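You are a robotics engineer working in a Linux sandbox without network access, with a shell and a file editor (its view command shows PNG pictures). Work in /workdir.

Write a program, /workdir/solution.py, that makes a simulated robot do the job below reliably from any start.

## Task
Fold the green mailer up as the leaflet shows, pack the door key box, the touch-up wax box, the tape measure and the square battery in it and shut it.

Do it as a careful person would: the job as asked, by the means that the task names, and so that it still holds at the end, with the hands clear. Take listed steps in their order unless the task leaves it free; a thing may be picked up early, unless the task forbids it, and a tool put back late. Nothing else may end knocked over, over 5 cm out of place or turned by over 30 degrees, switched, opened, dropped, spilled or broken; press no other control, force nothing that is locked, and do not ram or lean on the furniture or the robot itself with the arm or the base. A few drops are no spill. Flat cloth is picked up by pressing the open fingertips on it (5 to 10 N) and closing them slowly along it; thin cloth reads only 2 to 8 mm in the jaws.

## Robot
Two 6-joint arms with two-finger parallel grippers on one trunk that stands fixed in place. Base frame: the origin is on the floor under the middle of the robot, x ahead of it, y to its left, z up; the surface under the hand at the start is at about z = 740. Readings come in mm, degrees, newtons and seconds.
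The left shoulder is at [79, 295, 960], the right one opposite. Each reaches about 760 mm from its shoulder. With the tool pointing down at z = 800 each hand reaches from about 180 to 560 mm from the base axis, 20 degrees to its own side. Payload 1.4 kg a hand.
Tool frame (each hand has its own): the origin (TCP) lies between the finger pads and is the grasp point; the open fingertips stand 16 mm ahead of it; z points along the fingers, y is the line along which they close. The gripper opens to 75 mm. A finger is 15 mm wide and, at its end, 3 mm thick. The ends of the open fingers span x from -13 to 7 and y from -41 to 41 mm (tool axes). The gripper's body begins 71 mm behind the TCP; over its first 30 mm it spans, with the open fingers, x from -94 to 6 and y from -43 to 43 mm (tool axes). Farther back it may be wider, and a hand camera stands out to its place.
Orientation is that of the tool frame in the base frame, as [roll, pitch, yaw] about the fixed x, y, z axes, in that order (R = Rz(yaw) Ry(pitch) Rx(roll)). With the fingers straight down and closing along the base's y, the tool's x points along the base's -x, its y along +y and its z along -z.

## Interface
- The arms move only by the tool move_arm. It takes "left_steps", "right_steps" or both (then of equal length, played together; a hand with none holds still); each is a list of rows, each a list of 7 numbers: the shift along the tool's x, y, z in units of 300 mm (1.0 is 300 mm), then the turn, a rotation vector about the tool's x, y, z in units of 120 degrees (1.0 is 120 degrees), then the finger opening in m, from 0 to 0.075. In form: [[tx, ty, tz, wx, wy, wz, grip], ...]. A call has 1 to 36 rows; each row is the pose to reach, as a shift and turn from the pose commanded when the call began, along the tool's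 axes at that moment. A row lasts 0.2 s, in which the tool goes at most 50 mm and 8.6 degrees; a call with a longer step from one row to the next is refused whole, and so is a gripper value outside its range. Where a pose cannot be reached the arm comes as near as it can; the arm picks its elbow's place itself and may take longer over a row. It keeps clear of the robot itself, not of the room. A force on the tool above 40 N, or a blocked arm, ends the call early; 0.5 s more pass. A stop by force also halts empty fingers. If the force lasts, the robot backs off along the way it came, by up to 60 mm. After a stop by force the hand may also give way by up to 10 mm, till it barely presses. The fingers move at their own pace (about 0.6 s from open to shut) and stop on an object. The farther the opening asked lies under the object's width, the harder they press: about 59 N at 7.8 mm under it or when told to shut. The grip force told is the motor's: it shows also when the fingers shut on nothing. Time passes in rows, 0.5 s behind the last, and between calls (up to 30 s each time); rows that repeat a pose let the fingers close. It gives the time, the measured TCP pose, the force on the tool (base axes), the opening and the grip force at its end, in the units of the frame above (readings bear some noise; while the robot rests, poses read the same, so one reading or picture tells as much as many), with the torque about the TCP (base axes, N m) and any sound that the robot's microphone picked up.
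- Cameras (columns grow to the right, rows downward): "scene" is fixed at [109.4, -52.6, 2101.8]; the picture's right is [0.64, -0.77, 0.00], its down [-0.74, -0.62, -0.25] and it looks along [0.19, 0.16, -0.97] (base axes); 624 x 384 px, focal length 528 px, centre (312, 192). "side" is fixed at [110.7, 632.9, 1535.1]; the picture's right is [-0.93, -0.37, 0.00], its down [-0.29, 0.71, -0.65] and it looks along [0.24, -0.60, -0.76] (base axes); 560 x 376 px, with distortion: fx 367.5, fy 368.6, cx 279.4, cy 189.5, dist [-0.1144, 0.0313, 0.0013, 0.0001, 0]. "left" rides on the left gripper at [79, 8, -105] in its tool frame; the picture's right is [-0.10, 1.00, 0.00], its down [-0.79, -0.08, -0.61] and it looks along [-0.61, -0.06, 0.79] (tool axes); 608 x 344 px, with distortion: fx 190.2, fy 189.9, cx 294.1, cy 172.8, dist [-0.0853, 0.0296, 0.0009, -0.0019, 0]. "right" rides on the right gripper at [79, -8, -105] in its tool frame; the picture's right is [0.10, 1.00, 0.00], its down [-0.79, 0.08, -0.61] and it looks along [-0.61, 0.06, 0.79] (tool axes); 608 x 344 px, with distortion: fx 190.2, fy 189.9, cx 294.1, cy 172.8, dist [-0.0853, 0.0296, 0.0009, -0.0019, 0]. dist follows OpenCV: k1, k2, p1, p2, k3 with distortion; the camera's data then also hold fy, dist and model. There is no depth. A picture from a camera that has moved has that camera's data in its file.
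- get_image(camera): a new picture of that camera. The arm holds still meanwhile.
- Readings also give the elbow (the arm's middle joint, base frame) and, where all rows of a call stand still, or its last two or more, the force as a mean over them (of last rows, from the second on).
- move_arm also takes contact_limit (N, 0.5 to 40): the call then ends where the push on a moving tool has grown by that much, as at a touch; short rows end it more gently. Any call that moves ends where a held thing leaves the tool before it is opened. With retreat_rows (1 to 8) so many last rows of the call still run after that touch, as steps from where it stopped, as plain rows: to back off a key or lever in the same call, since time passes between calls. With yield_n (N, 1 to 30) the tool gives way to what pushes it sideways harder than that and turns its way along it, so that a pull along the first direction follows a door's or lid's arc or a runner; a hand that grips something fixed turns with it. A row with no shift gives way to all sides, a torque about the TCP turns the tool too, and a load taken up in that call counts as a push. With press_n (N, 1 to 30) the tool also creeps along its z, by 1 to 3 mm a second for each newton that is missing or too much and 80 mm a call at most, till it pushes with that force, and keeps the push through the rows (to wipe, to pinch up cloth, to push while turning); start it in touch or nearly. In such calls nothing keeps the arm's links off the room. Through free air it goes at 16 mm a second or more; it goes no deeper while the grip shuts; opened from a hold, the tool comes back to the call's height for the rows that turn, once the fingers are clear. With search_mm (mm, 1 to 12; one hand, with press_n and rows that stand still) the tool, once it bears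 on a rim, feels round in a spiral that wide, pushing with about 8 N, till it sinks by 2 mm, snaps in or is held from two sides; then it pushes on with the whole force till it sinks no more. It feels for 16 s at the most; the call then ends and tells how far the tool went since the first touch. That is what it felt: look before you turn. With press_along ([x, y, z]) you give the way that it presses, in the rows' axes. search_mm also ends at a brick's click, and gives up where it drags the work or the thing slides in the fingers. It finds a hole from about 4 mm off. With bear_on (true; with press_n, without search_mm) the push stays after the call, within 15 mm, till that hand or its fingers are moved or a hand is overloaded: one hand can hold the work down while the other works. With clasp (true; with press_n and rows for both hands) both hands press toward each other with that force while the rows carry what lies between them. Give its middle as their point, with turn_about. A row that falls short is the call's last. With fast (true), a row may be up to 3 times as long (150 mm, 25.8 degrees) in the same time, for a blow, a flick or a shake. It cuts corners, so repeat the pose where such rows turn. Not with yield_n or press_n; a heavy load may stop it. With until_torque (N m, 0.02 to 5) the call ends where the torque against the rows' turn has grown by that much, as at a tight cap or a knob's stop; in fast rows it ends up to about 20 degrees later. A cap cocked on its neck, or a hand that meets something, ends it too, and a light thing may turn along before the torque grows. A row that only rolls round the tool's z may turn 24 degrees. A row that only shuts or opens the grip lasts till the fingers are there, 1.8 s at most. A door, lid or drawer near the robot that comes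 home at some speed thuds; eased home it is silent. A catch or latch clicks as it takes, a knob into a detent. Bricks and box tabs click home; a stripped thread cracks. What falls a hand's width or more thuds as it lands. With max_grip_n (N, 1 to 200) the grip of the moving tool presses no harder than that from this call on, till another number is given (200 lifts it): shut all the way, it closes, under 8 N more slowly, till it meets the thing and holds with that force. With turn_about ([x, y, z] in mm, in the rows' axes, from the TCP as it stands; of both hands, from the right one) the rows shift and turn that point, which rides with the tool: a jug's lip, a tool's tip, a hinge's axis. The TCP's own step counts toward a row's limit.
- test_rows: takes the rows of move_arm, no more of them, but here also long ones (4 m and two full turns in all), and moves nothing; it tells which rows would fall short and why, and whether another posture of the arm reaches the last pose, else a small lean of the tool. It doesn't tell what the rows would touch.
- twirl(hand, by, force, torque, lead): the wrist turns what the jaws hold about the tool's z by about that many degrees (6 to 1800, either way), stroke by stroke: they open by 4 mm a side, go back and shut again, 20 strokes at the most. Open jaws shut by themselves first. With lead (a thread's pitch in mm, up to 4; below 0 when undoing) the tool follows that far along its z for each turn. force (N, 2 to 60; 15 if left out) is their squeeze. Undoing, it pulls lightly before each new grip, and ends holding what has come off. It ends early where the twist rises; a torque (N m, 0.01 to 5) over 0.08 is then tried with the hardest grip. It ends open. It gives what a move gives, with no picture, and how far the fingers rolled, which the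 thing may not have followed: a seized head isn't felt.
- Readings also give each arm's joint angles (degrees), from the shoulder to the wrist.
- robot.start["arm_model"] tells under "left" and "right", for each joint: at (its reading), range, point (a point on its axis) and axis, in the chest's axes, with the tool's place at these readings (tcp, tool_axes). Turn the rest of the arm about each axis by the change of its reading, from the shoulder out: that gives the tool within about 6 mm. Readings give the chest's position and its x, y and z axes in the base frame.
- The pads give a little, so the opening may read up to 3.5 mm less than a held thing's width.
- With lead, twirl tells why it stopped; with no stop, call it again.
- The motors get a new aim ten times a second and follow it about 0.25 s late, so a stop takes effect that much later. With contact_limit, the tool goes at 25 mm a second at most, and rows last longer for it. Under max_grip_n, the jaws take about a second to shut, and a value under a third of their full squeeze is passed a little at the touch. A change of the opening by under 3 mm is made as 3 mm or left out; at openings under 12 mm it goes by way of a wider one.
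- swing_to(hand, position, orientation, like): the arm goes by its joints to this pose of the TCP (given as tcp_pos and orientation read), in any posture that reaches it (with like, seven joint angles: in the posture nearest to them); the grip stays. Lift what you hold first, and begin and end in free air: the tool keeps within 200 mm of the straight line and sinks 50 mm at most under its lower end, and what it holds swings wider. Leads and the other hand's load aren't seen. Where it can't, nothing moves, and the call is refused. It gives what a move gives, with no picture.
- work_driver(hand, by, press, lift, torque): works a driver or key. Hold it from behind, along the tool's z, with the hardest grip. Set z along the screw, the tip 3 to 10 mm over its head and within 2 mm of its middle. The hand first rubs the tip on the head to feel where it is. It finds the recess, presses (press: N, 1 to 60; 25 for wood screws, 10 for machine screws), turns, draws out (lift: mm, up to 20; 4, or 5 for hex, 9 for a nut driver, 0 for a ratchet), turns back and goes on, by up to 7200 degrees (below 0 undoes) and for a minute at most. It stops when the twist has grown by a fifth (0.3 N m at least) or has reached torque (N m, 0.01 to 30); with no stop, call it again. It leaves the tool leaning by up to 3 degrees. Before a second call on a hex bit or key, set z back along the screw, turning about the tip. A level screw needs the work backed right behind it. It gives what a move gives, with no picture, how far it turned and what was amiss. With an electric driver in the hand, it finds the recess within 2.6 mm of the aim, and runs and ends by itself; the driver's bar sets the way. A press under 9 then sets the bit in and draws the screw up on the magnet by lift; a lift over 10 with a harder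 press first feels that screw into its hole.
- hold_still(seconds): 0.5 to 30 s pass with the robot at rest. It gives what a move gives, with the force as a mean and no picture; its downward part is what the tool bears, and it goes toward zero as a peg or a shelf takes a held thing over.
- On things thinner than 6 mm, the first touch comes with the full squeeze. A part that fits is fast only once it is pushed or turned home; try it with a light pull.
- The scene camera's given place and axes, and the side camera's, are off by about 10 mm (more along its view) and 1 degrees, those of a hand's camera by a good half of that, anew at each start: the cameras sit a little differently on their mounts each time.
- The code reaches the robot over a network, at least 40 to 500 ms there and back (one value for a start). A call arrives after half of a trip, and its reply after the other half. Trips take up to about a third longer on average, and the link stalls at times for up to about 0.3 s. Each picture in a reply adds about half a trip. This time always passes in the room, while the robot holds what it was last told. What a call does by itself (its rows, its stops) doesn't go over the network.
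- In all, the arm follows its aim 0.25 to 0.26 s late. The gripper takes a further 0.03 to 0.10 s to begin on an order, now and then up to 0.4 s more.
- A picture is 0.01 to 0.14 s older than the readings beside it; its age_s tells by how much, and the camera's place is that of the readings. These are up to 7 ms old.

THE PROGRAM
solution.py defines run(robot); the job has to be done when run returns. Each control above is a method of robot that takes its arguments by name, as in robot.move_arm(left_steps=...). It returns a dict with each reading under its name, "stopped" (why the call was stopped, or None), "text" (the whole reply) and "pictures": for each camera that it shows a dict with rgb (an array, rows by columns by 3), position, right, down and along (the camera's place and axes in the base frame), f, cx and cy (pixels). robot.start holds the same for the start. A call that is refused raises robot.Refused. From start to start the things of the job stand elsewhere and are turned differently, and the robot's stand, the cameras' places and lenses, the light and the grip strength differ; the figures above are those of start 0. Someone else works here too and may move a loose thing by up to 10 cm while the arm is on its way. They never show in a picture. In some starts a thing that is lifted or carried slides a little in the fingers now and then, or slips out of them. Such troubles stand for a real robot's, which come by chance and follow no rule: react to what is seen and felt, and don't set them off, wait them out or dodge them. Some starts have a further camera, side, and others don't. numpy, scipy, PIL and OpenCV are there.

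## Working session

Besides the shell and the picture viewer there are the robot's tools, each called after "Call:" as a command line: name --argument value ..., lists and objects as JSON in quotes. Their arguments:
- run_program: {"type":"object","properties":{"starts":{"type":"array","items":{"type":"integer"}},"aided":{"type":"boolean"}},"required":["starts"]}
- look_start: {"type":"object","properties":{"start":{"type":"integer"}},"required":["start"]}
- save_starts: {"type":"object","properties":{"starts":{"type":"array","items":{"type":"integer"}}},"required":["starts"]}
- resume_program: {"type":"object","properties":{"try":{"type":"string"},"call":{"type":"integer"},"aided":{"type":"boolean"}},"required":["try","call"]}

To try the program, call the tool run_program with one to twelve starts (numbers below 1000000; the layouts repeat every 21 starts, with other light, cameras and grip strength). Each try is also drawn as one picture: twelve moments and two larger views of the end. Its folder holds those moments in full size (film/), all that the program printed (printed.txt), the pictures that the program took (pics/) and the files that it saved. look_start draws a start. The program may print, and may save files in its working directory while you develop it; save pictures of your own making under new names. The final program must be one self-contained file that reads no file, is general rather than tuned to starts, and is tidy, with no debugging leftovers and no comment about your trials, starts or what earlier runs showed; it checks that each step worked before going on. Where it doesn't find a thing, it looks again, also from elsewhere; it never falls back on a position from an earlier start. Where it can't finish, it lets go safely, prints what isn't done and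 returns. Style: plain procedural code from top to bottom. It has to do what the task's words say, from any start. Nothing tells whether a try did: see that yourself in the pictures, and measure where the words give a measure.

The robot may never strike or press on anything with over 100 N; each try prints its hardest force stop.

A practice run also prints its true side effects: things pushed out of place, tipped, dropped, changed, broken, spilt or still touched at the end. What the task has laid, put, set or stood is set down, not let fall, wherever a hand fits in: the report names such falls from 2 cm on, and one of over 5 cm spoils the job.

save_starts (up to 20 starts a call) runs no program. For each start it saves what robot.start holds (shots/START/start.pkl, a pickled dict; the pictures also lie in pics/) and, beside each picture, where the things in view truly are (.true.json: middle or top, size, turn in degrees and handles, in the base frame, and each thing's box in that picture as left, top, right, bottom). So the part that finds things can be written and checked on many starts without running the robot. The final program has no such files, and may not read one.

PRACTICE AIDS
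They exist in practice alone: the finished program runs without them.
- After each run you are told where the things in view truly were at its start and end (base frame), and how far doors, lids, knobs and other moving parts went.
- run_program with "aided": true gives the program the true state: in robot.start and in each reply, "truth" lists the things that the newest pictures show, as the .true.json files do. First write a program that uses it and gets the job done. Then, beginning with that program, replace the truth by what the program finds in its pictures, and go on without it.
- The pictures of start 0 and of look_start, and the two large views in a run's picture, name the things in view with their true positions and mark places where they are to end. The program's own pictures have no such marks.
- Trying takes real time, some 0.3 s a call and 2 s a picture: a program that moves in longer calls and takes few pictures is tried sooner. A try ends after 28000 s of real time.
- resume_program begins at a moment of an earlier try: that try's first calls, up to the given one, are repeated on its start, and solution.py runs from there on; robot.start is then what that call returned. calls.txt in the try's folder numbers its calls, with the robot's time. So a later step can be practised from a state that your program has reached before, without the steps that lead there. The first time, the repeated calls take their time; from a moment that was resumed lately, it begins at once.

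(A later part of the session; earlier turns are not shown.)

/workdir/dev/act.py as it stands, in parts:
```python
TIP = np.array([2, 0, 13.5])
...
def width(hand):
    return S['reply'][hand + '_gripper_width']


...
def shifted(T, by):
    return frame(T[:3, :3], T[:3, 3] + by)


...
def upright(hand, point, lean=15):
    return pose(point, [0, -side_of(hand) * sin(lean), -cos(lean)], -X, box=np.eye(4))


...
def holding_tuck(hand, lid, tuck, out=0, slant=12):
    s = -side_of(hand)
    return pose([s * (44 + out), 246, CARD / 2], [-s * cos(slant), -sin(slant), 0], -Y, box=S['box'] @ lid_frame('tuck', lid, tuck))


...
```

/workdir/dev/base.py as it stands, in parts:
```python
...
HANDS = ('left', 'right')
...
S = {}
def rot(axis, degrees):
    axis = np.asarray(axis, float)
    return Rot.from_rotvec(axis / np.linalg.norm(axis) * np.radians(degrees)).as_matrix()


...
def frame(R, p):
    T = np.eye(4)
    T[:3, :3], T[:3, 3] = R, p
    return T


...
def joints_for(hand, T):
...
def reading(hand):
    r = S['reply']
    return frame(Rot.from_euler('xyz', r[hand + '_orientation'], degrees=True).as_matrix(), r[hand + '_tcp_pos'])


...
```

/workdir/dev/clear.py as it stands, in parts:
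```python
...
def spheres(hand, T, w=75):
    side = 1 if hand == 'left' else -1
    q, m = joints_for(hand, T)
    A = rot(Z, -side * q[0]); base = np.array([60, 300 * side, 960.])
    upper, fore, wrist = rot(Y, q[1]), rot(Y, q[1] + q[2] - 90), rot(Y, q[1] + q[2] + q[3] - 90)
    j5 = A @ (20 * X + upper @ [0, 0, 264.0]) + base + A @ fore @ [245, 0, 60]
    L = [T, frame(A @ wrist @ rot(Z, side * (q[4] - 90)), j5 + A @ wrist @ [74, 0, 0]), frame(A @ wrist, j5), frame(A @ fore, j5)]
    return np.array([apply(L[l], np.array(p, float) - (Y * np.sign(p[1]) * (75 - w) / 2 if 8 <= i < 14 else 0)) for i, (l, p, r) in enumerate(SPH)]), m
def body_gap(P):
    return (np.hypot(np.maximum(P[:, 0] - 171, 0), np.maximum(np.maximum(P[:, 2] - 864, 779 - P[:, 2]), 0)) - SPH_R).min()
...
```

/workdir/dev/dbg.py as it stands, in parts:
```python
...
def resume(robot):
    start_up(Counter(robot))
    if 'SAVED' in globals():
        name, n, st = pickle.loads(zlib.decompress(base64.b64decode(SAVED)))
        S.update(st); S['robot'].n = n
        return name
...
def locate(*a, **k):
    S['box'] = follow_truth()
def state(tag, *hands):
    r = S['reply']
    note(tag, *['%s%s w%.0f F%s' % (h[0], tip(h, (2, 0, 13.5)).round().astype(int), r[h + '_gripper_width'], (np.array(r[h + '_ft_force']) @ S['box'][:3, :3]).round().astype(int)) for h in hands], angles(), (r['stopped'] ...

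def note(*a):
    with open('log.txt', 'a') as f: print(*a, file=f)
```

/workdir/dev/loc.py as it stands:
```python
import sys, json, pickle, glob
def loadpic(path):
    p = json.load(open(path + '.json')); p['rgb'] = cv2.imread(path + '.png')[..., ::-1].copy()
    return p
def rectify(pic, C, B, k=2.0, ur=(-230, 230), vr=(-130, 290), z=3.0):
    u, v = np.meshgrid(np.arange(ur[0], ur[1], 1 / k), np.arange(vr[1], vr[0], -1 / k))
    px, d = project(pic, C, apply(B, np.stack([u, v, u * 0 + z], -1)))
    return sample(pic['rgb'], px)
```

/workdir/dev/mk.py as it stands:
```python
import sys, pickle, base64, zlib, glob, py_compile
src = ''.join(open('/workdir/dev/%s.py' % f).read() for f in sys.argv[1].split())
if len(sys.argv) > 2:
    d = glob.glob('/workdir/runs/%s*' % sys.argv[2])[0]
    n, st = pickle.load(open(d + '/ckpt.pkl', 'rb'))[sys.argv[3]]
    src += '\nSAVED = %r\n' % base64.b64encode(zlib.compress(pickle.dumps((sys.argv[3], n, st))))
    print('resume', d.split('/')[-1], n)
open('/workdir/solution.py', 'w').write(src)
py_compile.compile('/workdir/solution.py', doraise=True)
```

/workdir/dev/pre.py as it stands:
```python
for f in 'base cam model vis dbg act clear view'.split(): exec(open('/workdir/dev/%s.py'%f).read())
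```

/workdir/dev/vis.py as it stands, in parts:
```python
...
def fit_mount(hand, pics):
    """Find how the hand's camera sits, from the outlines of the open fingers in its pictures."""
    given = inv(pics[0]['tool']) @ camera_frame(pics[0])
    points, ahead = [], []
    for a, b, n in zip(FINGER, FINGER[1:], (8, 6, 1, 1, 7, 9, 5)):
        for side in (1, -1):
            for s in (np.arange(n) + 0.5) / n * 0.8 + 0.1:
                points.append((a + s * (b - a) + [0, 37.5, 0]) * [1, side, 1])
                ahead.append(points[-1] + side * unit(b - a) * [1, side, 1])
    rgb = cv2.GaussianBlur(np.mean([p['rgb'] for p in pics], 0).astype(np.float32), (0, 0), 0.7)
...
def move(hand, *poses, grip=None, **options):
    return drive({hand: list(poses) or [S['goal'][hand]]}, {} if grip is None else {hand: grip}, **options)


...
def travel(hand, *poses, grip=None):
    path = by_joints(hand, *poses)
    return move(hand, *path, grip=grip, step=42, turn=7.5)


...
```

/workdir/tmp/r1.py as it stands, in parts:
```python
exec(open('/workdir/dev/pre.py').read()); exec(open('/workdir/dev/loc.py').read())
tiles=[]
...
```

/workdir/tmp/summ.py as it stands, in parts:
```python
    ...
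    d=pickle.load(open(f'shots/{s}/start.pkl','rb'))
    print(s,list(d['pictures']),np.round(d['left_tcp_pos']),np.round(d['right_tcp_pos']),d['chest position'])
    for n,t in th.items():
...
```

View /workdir/tmp/m.png

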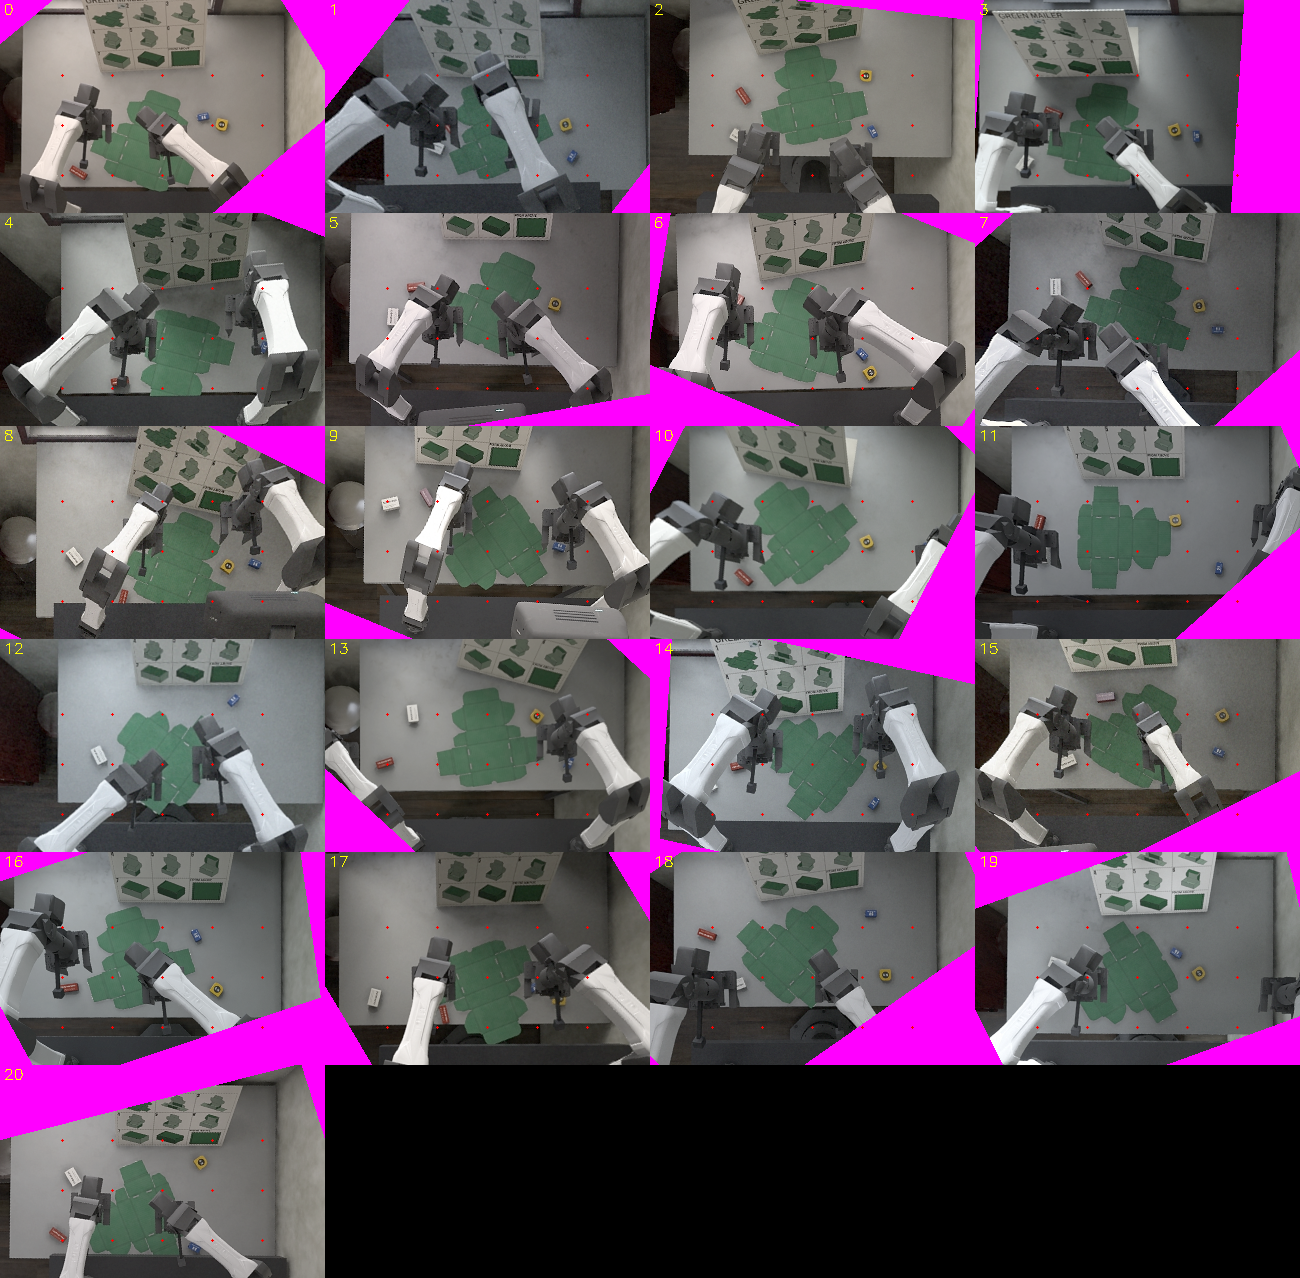

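```bash
cd /workdir
cat > tmp/g1.py <<'E'
exec(open('/workdir/dev/pre.py').read())
import json,glob
def items(s):
    out={}
    for f in glob.glob('/workdir/shots/%d/pics/*.true.json'%s):
        for t in json.load(open(f))['things']:
            if 'mailer' not in t['name']: out[t['name']]=t
    return out
def grasp(c,yaw,lean,tilt=0):
    R=rot(Z,yaw)@rot(X,tilt)@rot(Y,-lean)@np.diag([-1.,1,-1])
    return frame(R,np.array([c[0],c[1],745])-R@TIP)
def ok(h,T):
    m=1e9
    for dz in (0,50):
        P,mm=spheres(h,shifted(T,dz*Z),60); m=min(m,mm,body_gap(P)/2)
    return m
for s in range(21):
    row=[]
    for n,t in sorted(items(s).items()):
        c=t['centre']; h='left' if c[1]>0 else 'right'
        direct={'door':(0,180),'touch':(0,180),'tape':(0,90,180,270),'squa':(90,270)}[n[:5] if n[:5]=='touch' else n[:4]]
        anyd=(0,180) if n[:5]=='touch' else (0,90,180,270)
        a=max(ok(h,grasp(c,t['yaw']+d,L)) for d in direct for L in (15,22,30))
        b=max(ok(h,grasp(c,t['yaw']+d,L)) for d in anyd for L in (-30,-15,0,15,30))
        row.append('%s(%d,%d) %3.0f %3.0f'%(n[:4],c[0],c[1],a,b))
    print(s,' | '.join(row))
for p in ((350,340),(450,340),(520,330),(250,380)):
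    print(p,[ '%.0f'%ok('left',grasp(p,y,28)) for y in range(-90,91,30)])
E
python3 tmp/g1.py
```

```text
0 door(444,371)  61  60 | squa(466,-160)  66  59 | tape(434,-235)  59  59 | touc(242,336)  -2  21
1 door(317,206)  31  47 | squa(273,-340)  13  37 | tape(398,-315)  52  52 | touc(403,155)  57  53
2 door(363,311)  46  49 | squa(387,-222)  43  51 | tape(610,-193)  23  23 | touc(527,296)  61  61
3 door(244,436)   3  27 | squa(350,-247)  35  48 | tape(374,-161)  41  44 | touc(446,320)  52  50
4 door(375,189)  41  45 | squa(362,-402)  35  46 | tape(520,-310)  69  69 | touc(233,178)   6   9
5 door(462,392)  65  56 | squa(354,-264)  41  49 | tape(521,-241)  66  66 | touc(582,304)   2   2
6 door(261,443)  -8  26 | squa(316,-196)  27  44 | tape(242,-227)   4  26 | touc(522,284)  67  67
7 door(593,325)  37  37 | squa(443,-317)  60  60 | tape(536,-238)  63  63 | touc(627,218)   1   1
8 door(371,364)  47  50 | squa(346,-352)  29  49 | tape(334,-246)  39  50 | touc(205,171)  -8  14
9 door(543,412)  11  56 | squa(380,-259)  44  51 | tape(447,-402)  63  59 | touc(569,267)  40  40
10 door(394,274)  49  49 | squa(402,-461)  59  59 | tape(425,-226)  60  60 | touc(287,257)  12  37
11 door(395,387)  49  49 | squa(340,-327)  28  47 | tape(532,-152)  56  56 | touc(521,399)  63  63
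12 door(422,254)  59  59 | squa(642,-276)   0   0 | tape(342,-271)  42  48 | touc(281,152)  15  39
13 door(590,307)  39  39 | squa(389,-312)  48  50 | tape(575,-184)  30  30 | touc(395,419)  29  43
14 door(304,406)  32  46 | squa(248,-255)  -2  29 | tape(393,-274)  53  53 | touc(393,282)  44  47
15 door(387,284)  53  53 | squa(428,-313)  60  60 | tape(571,-327)  40  40 | touc(643,134) -26 -16
16 door(484,395)  65  60 | squa(559,-150)   4  43 | tape(345,-231)  42  49 | touc(351,350)  29  47
17 door(343,474)  24  52 | squa(376,-145)  43  43 | tape(331,-240)  40  47 | touc(275,203)  -8  25
18 door(373,310)  46  49 | squa(654,-223)   5   5 | tape(408,-279)  55  55 | touc(575,430)  18  18
19 door(458,314)  47  57 | squa(504,-155)  52  59 | tape(425,-243)  59  59 | touc(365,317)  40  47
20 door(461,366)  64  56 | squa(187,-117)  -6   1 | tape(523,-140)  57  57 | touc(230,424)  -8  16
(350, 340) ['10', '40', '25', '16', '25', '35', '27']
(450, 340) ['14', '48', '55', '51', '53', '61', '27']
(520, 330) ['18', '45', '61', '68', '64', '49', '26']
(250, 380) ['-8', '-1', '-8', '-8', '-8', '-1', '15']
```

```bash
cd /workdir; cat > tmp/r2.py <<'E'
exec(open('/workdir/dev/pre.py').read()); exec(open('/workdir/dev/loc.py').read())
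rows={}
for s in range(40):
  for cam in ('left','right','scene'):
    p=loadpic('/workdir/shots/%d/pics/000_%s'%(s,cam))
    for t in json.load(open('/workdir/shots/%d/pics/000_%s.true.json'%(s,cam)))['things']:
        if 'mailer' in t['name'] or 'box' not in t: continue
        l,tp,r,b=t['box']; cx,cy=(l+r)//2,(tp+b)//2; k=int(max(r-l,b-tp)*0.9)+2
        if cx-k<0 or cy-k<0 or cx+k>p['rgb'].shape[1] or cy+k>p['rgb'].shape[0]: continue
        im=cv2.resize(p['rgb'][cy-k:cy+k,cx-k:cx+k,::-1],(88,88),interpolation=cv2.INTER_CUBIC); cv2.putText(im,'%d%s'%(s,cam[0]),(1,9),0,.3,(0,255,255))
        rows.setdefault((t['name'],cam=='scene'),[]).append(im)
out=[]
for k in sorted(rows):
    v=(rows[k]+[0*rows[k][0]]*14)[:14]; out.append(np.hstack(v))
cv2.imwrite('/workdir/tmp/m.png',np.vstack(out))
for s in range(21):
    d=pickle.load(open('/workdir/shots/%d/start.pkl'%s,'rb'))
    print(s,[int(v) for v in d['left_tcp_pos']],[int(v) for v in d['right_tcp_pos']],[int(v) for v in d['left_orientation']],'side' in d['pictures'],d['chest position'])
E
python3 tmp/r2.py
```

```text
0 [329, 219, 950] [270, -24, 951] [179, 0, 179] True [0.0, 0.1, 960.0]
1 [268, 52, 983] [283, -173, 1018] [179, 0, 179] True [0.1, 0.1, 960.2]
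2 [349, 184, 949] [316, -98, 950] [179, 0, 179] True [-0.1, -0.1, 959.9]
3 [315, 234, 994] [268, -50, 949] [-179, 0, 179] True [0.1, 0.0, 959.9]
4 [267, 61, 1008] [352, -267, 951] [179, 0, 179] True [0.0, -0.3, 960.0]
5 [299, 146, 975] [253, -100, 1016] [179, 0, 179] True [-0.1, -0.1, 959.8]
6 [302, 253, 949] [267, -34, 950] [-180, 0, 179] True [0.1, -0.2, 960.1]
7 [311, 114, 978] [256, -83, 989] [-179, 0, 179] True [0.1, 0.0, 960.1]
8 [306, 135, 951] [350, -180, 951] [179, 0, 179] True [-0.0, 0.1, 960.0]
9 [355, 176, 952] [294, -156, 1004] [179, 0, 179] True [0.3, -0.0, 960.1]
10 [308, 120, 951] [252, -471, 948] [-179, 0, 179] True [-0.1, -0.1, 959.9]
11 [299, 259, 950] [366, -459, 951] [179, 0, 179] True [-0.1, 0.1, 959.9]
12 [261, 69, 974] [300, -144, 984] [-179, 0, 179] True [-0.1, -0.1, 959.9]
13 [310, 541, 950] [360, -159, 950] [179, 0, -179] True [0.1, 0.1, 959.9]
14 [307, 131, 988] [370, -195, 950] [179, 0, 179] True [-0.0, -0.1, 960.1]
15 [357, 170, 950] [309, -122, 951] [179, 0, 179] True [0.2, 0.0, 959.8]
16 [368, 237, 949] [268, -30, 951] [-179, 0, 179] True [0.1, -0.0, 959.8]
17 [317, 237, 950] [321, -82, 951] [179, 0, 179] True [-0.1, -0.2, 960.1]
18 [304, 249, 1006] [320, -83, 951] [-179, 0, 179] True [0.3, -0.1, 960.0]
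19 [305, 133, 950] [272, -449, 948] [-179, 0, 179] True [0.1, 0.2, 960.0]
20 [293, 266, 974] [268, -1, 983] [179, 0, 179] True [-0.0, -0.2, 960.0]
```

View /workdir/tmp/m.png

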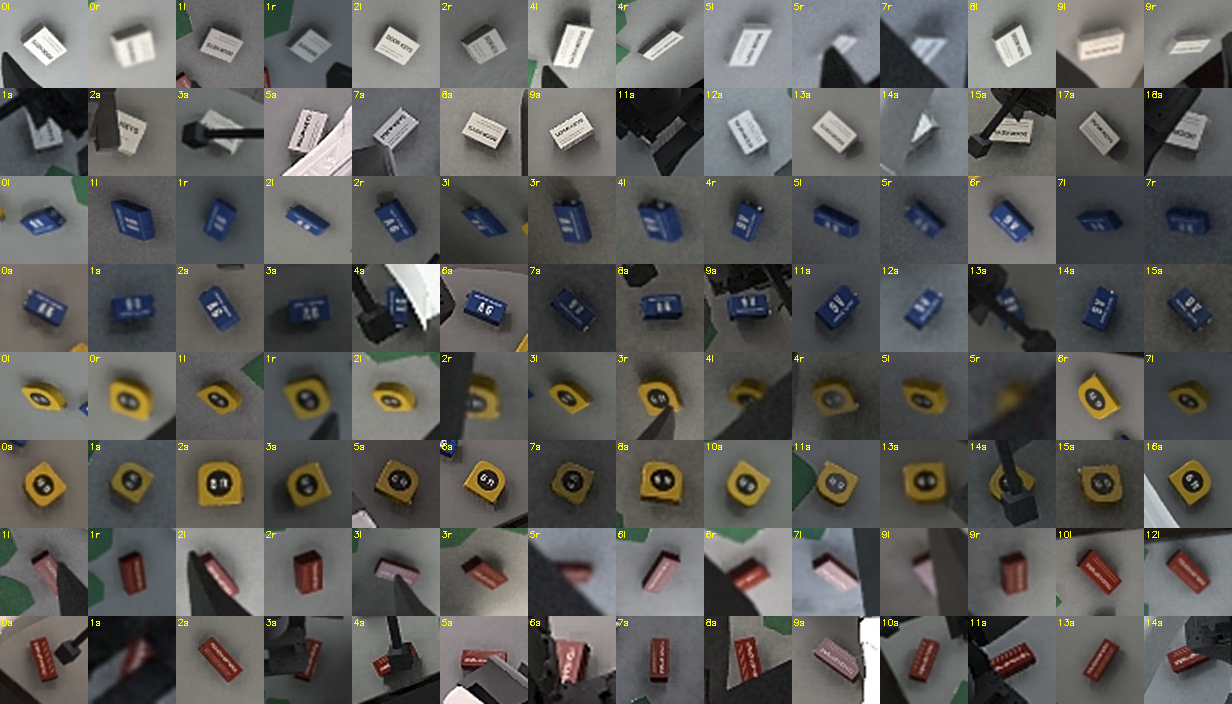

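```bash
cd /workdir; grep -n -A3 "held thing" runs/02[6-9]*/log.txt runs/02[6-9]*/printed.txt runs/03*/log.txt 2>/dev/null | cut -c1-220 | head -12
cat > dev/e12.py <<'E'


def run(robot):
    at = resume(robot)
    locate()
    def rep(tag):
        for h in HANDS:
            note(tag, h, 'cmd-read joints', joints_for(h, S['cmd'][h])[0] - joints_for(h, reading(h))[0], 'F', S['reply'][h + '_ft_force'], 'w', width(h), S['reply']['stopped'])
    rep('start')
    T = upright('left', [380, 250, 950], 30)
    travel('left', T); rep('travelled')
    C = S['cmd']['left']
    for k in range(2):
        S['reply'] = S['robot'].swing_to(hand='left', position=list(map(float, C[:3, 3])), orientation=list(map(float, Rot.from_matrix(C[:3, :3]).as_euler('xyz', degrees=True))), like=S['reply']['left_joint angles'])
        note(S['reply']['text'][:300]); rep('swung')
        move('left', shifted(T, [40, 30, 30]), rest=1); rep('moved'); state('moved', 'left')
        move('left', T, rest=1); rep('back'); state('back', 'left')
    # lose a pinch with the left hand while the right one presses
    locate()
    travel('left', holding_tuck('left', 0, 0, 130), grip=50)
    move('left', holding_tuck('left', 0, 0, 50), holding_tuck('left', 0, 0, 10), step=12)
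    move('left', grip=0, rest=6, max_grip_n=5); rep('pinched')
    move('left', holding_tuck('left', 0, 0, 90), step=5); rep('pulled'); note(S['reply']['text'][:400])
    S['reply'] = S['robot'].hold_still(seconds=1); rep('later')
    move('right', rest=1); rep('again')
E
python3 dev/mk.py "base cam model vis dbg act e12" 038 side2
```

```text
runs/028_start11/printed.txt:37:rolled l[-76  -5  31] w20 F[ 0 -1  1] box(436,-15,0;-91,0) FW=91 LBE=89 LFE=92 LIW=106 LOW=89 LWT=55 RFE=89 RIW=73 ROW=41 RWT=36 stopped in row 8 (left hand): the held thing left the tool;
runs/028_start11/printed.txt-38-CKPT rolled2 147
runs/028_start11/printed.txt-39-raised l[-90 -12  40] w18 F[ 1  0 -6] box(431,-6,5;-90,2) FW=92 LBE=89 LFE=92 LIW=109 LOW=89 LWT=54 RFE=89 RIW=73 ROW=41 RWT=36 
runs/028_start11/printed.txt-40-pinched l[-96 -15  39] w10 F[ 1 -2 -8] box(430,-2,5;-90,2) FW=92 LBE=90 LFE=90 LIW=122 LOW=90 LWT=56 RFE=89 RIW=73 ROW=41 RWT=36 
--
runs/030_start11/log.txt:9:89 38 20 r[ 78 -11  44] w23 F[ 2 -1  2] box(427,-1,0;-90,0) FW=90 LBE=85 LFE=94 RBE=95 RFE=99 RIW=77 ROW=91 RWT=64 stopped in row 1 (right hand): the held thing left the tool;
runs/030_start11/log.txt:10:89 30 12 r[ 80 -10  39] w18 F[1 1 2] box(427,-1,0;-90,0) FW=90 LBE=85 LFE=94 RBE=93 RFE=90 RIW=99 ROW=90 RWT=59 stopped in row 5 (right hand): the held thing left the tool;
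runs/030_start11/log.txt:11:89 22 4 r[81 -9 34] w15 F[1 0 0] box(427,-1,1;-90,0) FW=90 LBE=85 LFE=94 RBE=89 RFE=90 RIW=108 ROW=89 RWT=59 stopped in row 5 (right hand): the held thing left the tool;
runs/030_start11/log.txt-12-89 16 0 r[81 -9 19] w12 F[ 5 -2  8] box(428,-1,1;-90,0) BW=80 FW=90 LBE=85 LFE=94 RBE=90 RFE=90 RIW=118 ROW=90 RWT=58 
runs/030_start11/log.txt:13:89 14 -3 r[ 83 -10  11] w10 F[1 1 1] box(427,0,0;-90,0) BW=80 FW=90 LBE=85 LFE=94 RBE=90 RFE=90 RIW=121 ROW=90 RWT=58 stopped in row 1 (right hand): the held thing left the tool;
runs/030_start11/log.txt-14-open r[82 -9 11] w30 F[-1 -1  2] box(427,0,0;-90,0) BW=80 FW=90 LBE=85 LFE=94 RBE=89 RFE=90 RIW=113 ROW=90 RWT=54 
runs/030_start11/log.txt-15-off r[193 -17 128] w30 F[-1 -6  0] box(428,-4,3;-90,1) BW=80 FW=90 LBE=85 LFE=94 LOW=1 RIW=68 RWT=36 
resume 038_start11 190
```

Call:
resume_program --try "038_start11" --call 190 --aided true

```text
start 11: the program ran to its end; ended at 540 s after 13 calls; force stops 0; side effects: welcome box front is still touched; picture: runs/044_start11/film.png
truly, at the start (base frame, mm): green mailer middle [469.0, 137.0, 741.0], turned 179.0 degrees; door key box middle [395.0, 387.0, 748.0], turned 0.0 degrees; green mailer inside top [469.0, 133.0, 743.0], turned 179.0 degrees; touch-up wax box middle [521.0, 399.0, 748.0], turned 165.0 degrees; tape measure middle [532.0, -152.0, 748.0], turned 99.0 degrees; square battery middle [340.0, -327.0, 748.0], turned -6.0 degrees; green mailer right front ear middle [362.0, 221.0, 741.0], turned to -0.0 degrees (shut 90.0, open 0.0); green mailer right inner wall middle [287.0, 140.0, 741.0], turned to 0.0 degrees (shut 90.0, open 0.0); green mailer right wall top middle [319.0, 140.0, 741.0], turned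 to 0.0 degrees (shut 90.0, open 0.0); green mailer right outer wall middle [351.0, 139.0, 741.0], turned to 0.0 degrees (shut 90.0, open 0.0); green mailer front wall middle [471.0, 219.0, 741.0], turned to -0.0 degrees (shut 90.0, open 0.0); green mailer right back ear middle [358.0, 57.0, 741.0], turned to 0.0 degrees (shut 90.0, open 0.0); green mailer back wall middle [467.0, 53.0, 741.0], turned to 0.0 degrees (shut 90.0, open 0.0); green mailer left front ear middle [579.0, 216.0, 741.0], turned to -0.0 degrees (shut 90.0, open 0.0); green mailer right lid wing middle [367.0, -26.0, 742.0], turned to -0.0 degrees (shut 90.0, open 0.0); green mailer left outer wall middle [586.0, 134.0, 741.0], turned to -0.0 degrees (shut 90.0, open 0.0)
truly, at the end (base frame, mm): green mailer middle [427.0, -5.0, 742.0], turned -94.0 degrees; door key box middle [395.0, 387.0, 748.0], turned 0.0 degrees; touch-up wax box middle [521.0, 399.0, 748.0], turned 165.0 degrees; tape measure middle [531.0, -156.0, 748.0], turned 103.0 degrees; square battery middle [340.0, -327.0, 748.0], turned -6.0 degrees; green mailer right wall top middle [421.0, -90.0, 800.0], turned to 83.3 degrees (shut 90.0, open 0.0); green mailer front wall middle [374.0, -2.0, 770.0], turned to 90.7 degrees (shut 90.0, open 0.0); green mailer right inner wall middle [422.0, -86.0, 772.0], turned to 96.0 degrees (shut 90.0, open 0.0); green mailer right outer wall middle [421.0, -94.0, 771.0], turned to 89.6 degrees (shut 90.0, open 0.0); green mailer left lid wing middle [489.0, 89.0, 853.0], turned to 0.5 degrees (shut 90.0, open 0.0); green mailer back wall middle [481.0, -9.0, 771.0], turned to 89.4 degrees (shut 90.0, open 0.0); green mailer right lid wing middle [477.0, -107.0, 853.0], turned to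 0.1 degrees (shut 90.0, open 0.0); green mailer lid middle [483.0, -9.0, 852.0], turned to -1.3 degrees (shut 90.0, open 0.0); green mailer left inner wall middle [432.0, 76.0, 771.0], turned to 90.7 degrees (shut 90.0, open 0.0); green mailer left wall top middle [433.0, 80.0, 800.0], turned to 88.6 degrees (shut 90.0, open 0.0); green mailer left outer wall middle [433.0, 83.0, 771.0], turned to 89.5 degrees (shut 90.0, open 0.0)
truly, parts that move: green mailer right front ear turns from 90 (shut) to 0 (open) degrees: -0 at the start, -0 to -0 on the way, -0 at the end; green mailer right inner wall turns from 90 (shut) to 0 (open) degrees: 0 at the start, 0 to 96 on the way, 96 at the end; green mailer right wall top turns from 90 (shut) to 0 (open) degrees: 0 at the start, 0 to 83.3 on the way, 83.3 at the end; green mailer right outer wall turns from 90 (shut) to 0 (open) degrees: 0 at the start, 0 to 89.6 on the way, 89.6 at the end; green mailer front wall turns from 90 (shut) to 0 (open) degrees: -0 at the start, -0 to 90.7 on the way, 90.7 at the end; green mailer right back ear turns from 90 (shut) to 0 (open) degrees: 0 at the start, 0 to 0 on the way, 0 at the end; green mailer back wall turns from 90 (shut) to 0 (open) degrees: 0 at the start, 0 to 89.4 on the way, 89.4 at the end; green mailer left front ear turns from 90 (shut) to 0 (open) degrees: -0 at the start, -0 to -0 on the way, -0 at the end
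```

```bash
cd /workdir; cat runs/044*/log.txt | sed -E 's/ (FW|BW|[LR][BF]E|[LR][IO]W|[LR]WT|[LR]LW)=[0-9]+//g' | cut -c1-260
```

```text
start left cmd-read joints [-0.3  1.3 -1.4  1.5 -1.6 -1.4] F [-7.6, -1.1, -0.2] w 30.2 None
start right cmd-read joints [ 2.   5.2  0.8  5.5  5.2 -0.1] F [-0.9, -2.9, 16.3] w 2.7 None
travelled left cmd-read joints [-0.5  1.  -1.4  1.6 -0.9 -1.2] F [-5.8, -1.5, -2.4] w 30.2 None
travelled right cmd-read joints [ 2.   5.2  0.8  5.5  5.2 -0.1] F [-1.0, -3.1, 15.3] w 2.7 None
clock: 517.3
left_tcp_pos: [373.0, 256.4, 965.3]
left_orientation: [-147.6, -3.7, -179.1]
left_ft_force: [-5.0, -1.7, -1.4]
left_ft_torque: [0.1, 0.01, 0.02]
left_gripper_width: 30.2
left_grasp_force: 0.1
left_joint angles: [-7.2, 23.8, 0.0, 85.8, 78.0, 58.2, -7.4]
left_elbow: [184.9, 315.7, 1202.1]
swung left cmd-read joints [-0.4  0.9 -1.4  0.8 -0.9 -0.8] F [-5.0, -1.7, -1.4] w 30.2 None
swung right cmd-read joints [ 2.   5.2  0.8  5.5  5.2 -0.1] F [0.5, -2.2, 15.9] w 2.7 None
moved left cmd-read joints [-0.4  1.2 -0.9  0.5  0.6 -1. ] F [-9.2, -3.6, -3.3] w 30.2 None
moved right cmd-read joints [ 2.   5.2  0.8  5.5  5.2 -0.1] F [-0.1, -3.3, 16.7] w 2.7 None
moved l[-292  -11  234] w30 F[ 4 -9 -3] box(427,-6,1;-94,0) lid=-1 
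back left cmd-read joints [ 0.4 -1.3  0.9 -0.7 -0.9  0.7] F [6.3, 3.5, 1.5] w 30.2 None
back right cmd-read joints [2.  5.2 0.9 5.5 5.2 0. ] F [-1.2, -2.4, 16.1] w 2.7 None
back l[-254  -73  208] w30 F[-4  6  2] box(427,-6,1;-94,0) lid=-1 
clock: 521.9
left_tcp_pos: [376.1, 259.2, 965.6]
left_orientation: [-147.5, -3.7, -178.9]
left_ft_force: [-3.3, -0.9, -0.3]
left_ft_torque: [0.09, 0.02, 0.09]
left_gripper_width: 30.2
left_grasp_force: 0.2
left_joint angles: [-7.7, 24.5, 0.0, 84.8, 78.5, 58.2, -7.7]
left_elbow: [188.0, 317.0, 1200.0
swung left cmd-read joints [ 0.6 -1.5  1.  -1.1 -0.8  1. ] F [-3.3, -0.9, -0.3] w 30.2 None
swung right cmd-read joints [2.  5.1 0.9 5.5 5.2 0. ] F [-1.3, -3.2, 16.1] w 2.7 None
moved left cmd-read joints [-0.  -0.4  0.2 -0.4  0.6  0.2] F [-8.6, -4.4, -3.3] w 30.2 None
moved right cmd-read joints [2.  5.1 0.9 5.5 5.2 0. ] F [-0.3, -2.5, 16.1] w 2.7 None
moved l[-296  -11  228] w30 F[ 5 -8 -3] box(427,-6,1;-94,0) lid=-1 
back left cmd-read joints [ 0.9 -2.8  1.7 -1.8 -1.   2.1] F [6.7, 1.6, 1.6] w 30.2 None
back right cmd-read joints [2.  5.1 0.9 5.5 5.2 0. ] F [-1.3, -2.8, 16.5] w 2.7 None
back l[-258  -74  204] w30 F[-2  7  2] box(427,-6,1;-94,0) lid=-1 
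pinched left cmd-read joints [ 13.7 -20.2  32.7 -56.4  -0.3  57.8] F [3.9, 2.3, -2.8] w 23.0 None
pinched right cmd-read joints [2.  5.1 0.9 5.5 5.2 0. ] F [-0.4, -1.6, 17.2] w 2.7 None
pulled left cmd-read joints [ 3.3 -5.7  8.4 -0.4 -0.1 11.2] F [-1.9, 0.0, -1.3] w 0.0 None
pulled right cmd-read joints [2.  5.1 0.9 5.5 5.2 0. ] F [-0.1, -1.9, 16.9] w 2.7 None
clock: 536.6
left_tcp_pos: [538.0, 169.2, 925.1]
left_orientation: [138.8, 75.5, 47.4]
left_ft_force: [-1.9, 0.0, -1.3]
left_ft_torque: [0.03, 0.04, 0.0]
left_gripper_width: 0.0
left_grasp_force: 26.4
left_joint angles: [-3.0, 58.3, 0.0, 52.2, 87.2, 11.4, -117.6]
left_elbow: [303.9, 312.9, 1099.0]
left hand out of reach, approached as far as the arm can: row 2 (row 2: joint 4, 6 at its end (1 is a
later left cmd-read joints [ 3.3 -5.7  8.9 -1.4 -0.1 11.6] F [-4.1, -2.5, -1.6] w 0.0 None
later right cmd-read joints [2.  5.1 0.9 5.5 5.2 0. ] F [-1.0, -1.9, 15.2] w 2.7 None
again left cmd-read joints [ 3.3 -6.   9.5 -2.2 -0.2 12.2] F [-2.4, -2.6, -2.2] w 0.0 None
again right cmd-read joints [ 2.   5.1  0.9  5.5  5.2 -1.1] F [-0.4, -1.9, 17.4] w 2.7 None
```

```bash
cd /workdir
python3 - <<'E'
import cv2,numpy as np
ims=[cv2.imread('/workdir/shots/8/pics/000_%s.png'%c) for c in ('scene','side')]+[cv2.imread('/workdir/shots/3/pics/000_%s.png'%c) for c in ('scene','side')]
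out=np.zeros((800,1280,3),np.uint8)
for i,im in enumerate(ims):
    im=(255*(im/255.)**0.7).astype(np.uint8)
    out[400*(i//2):400*(i//2)+im.shape[0],640*(i%2):640*(i%2)+im.shape[1]]=im[:400,:640]
cv2.imwrite('/workdir/tmp/m.png',out)
import json
for s in range(0,21,3): print(json.load(open('/workdir/shots/%d/pics/000_scene.json'%s))['position'])
E
```

```text
[109.4, -52.6, 2101.8]
[287.8, -248.9, 2073.2]
[72.1, 108.7, 1761.0]
[-43.8, 209.4, 2078.0]
[253.3, -31.8, 1796.0]
[40.7, -259.7, 2032.4]
[352.3, -81.0, 1748.4]
```

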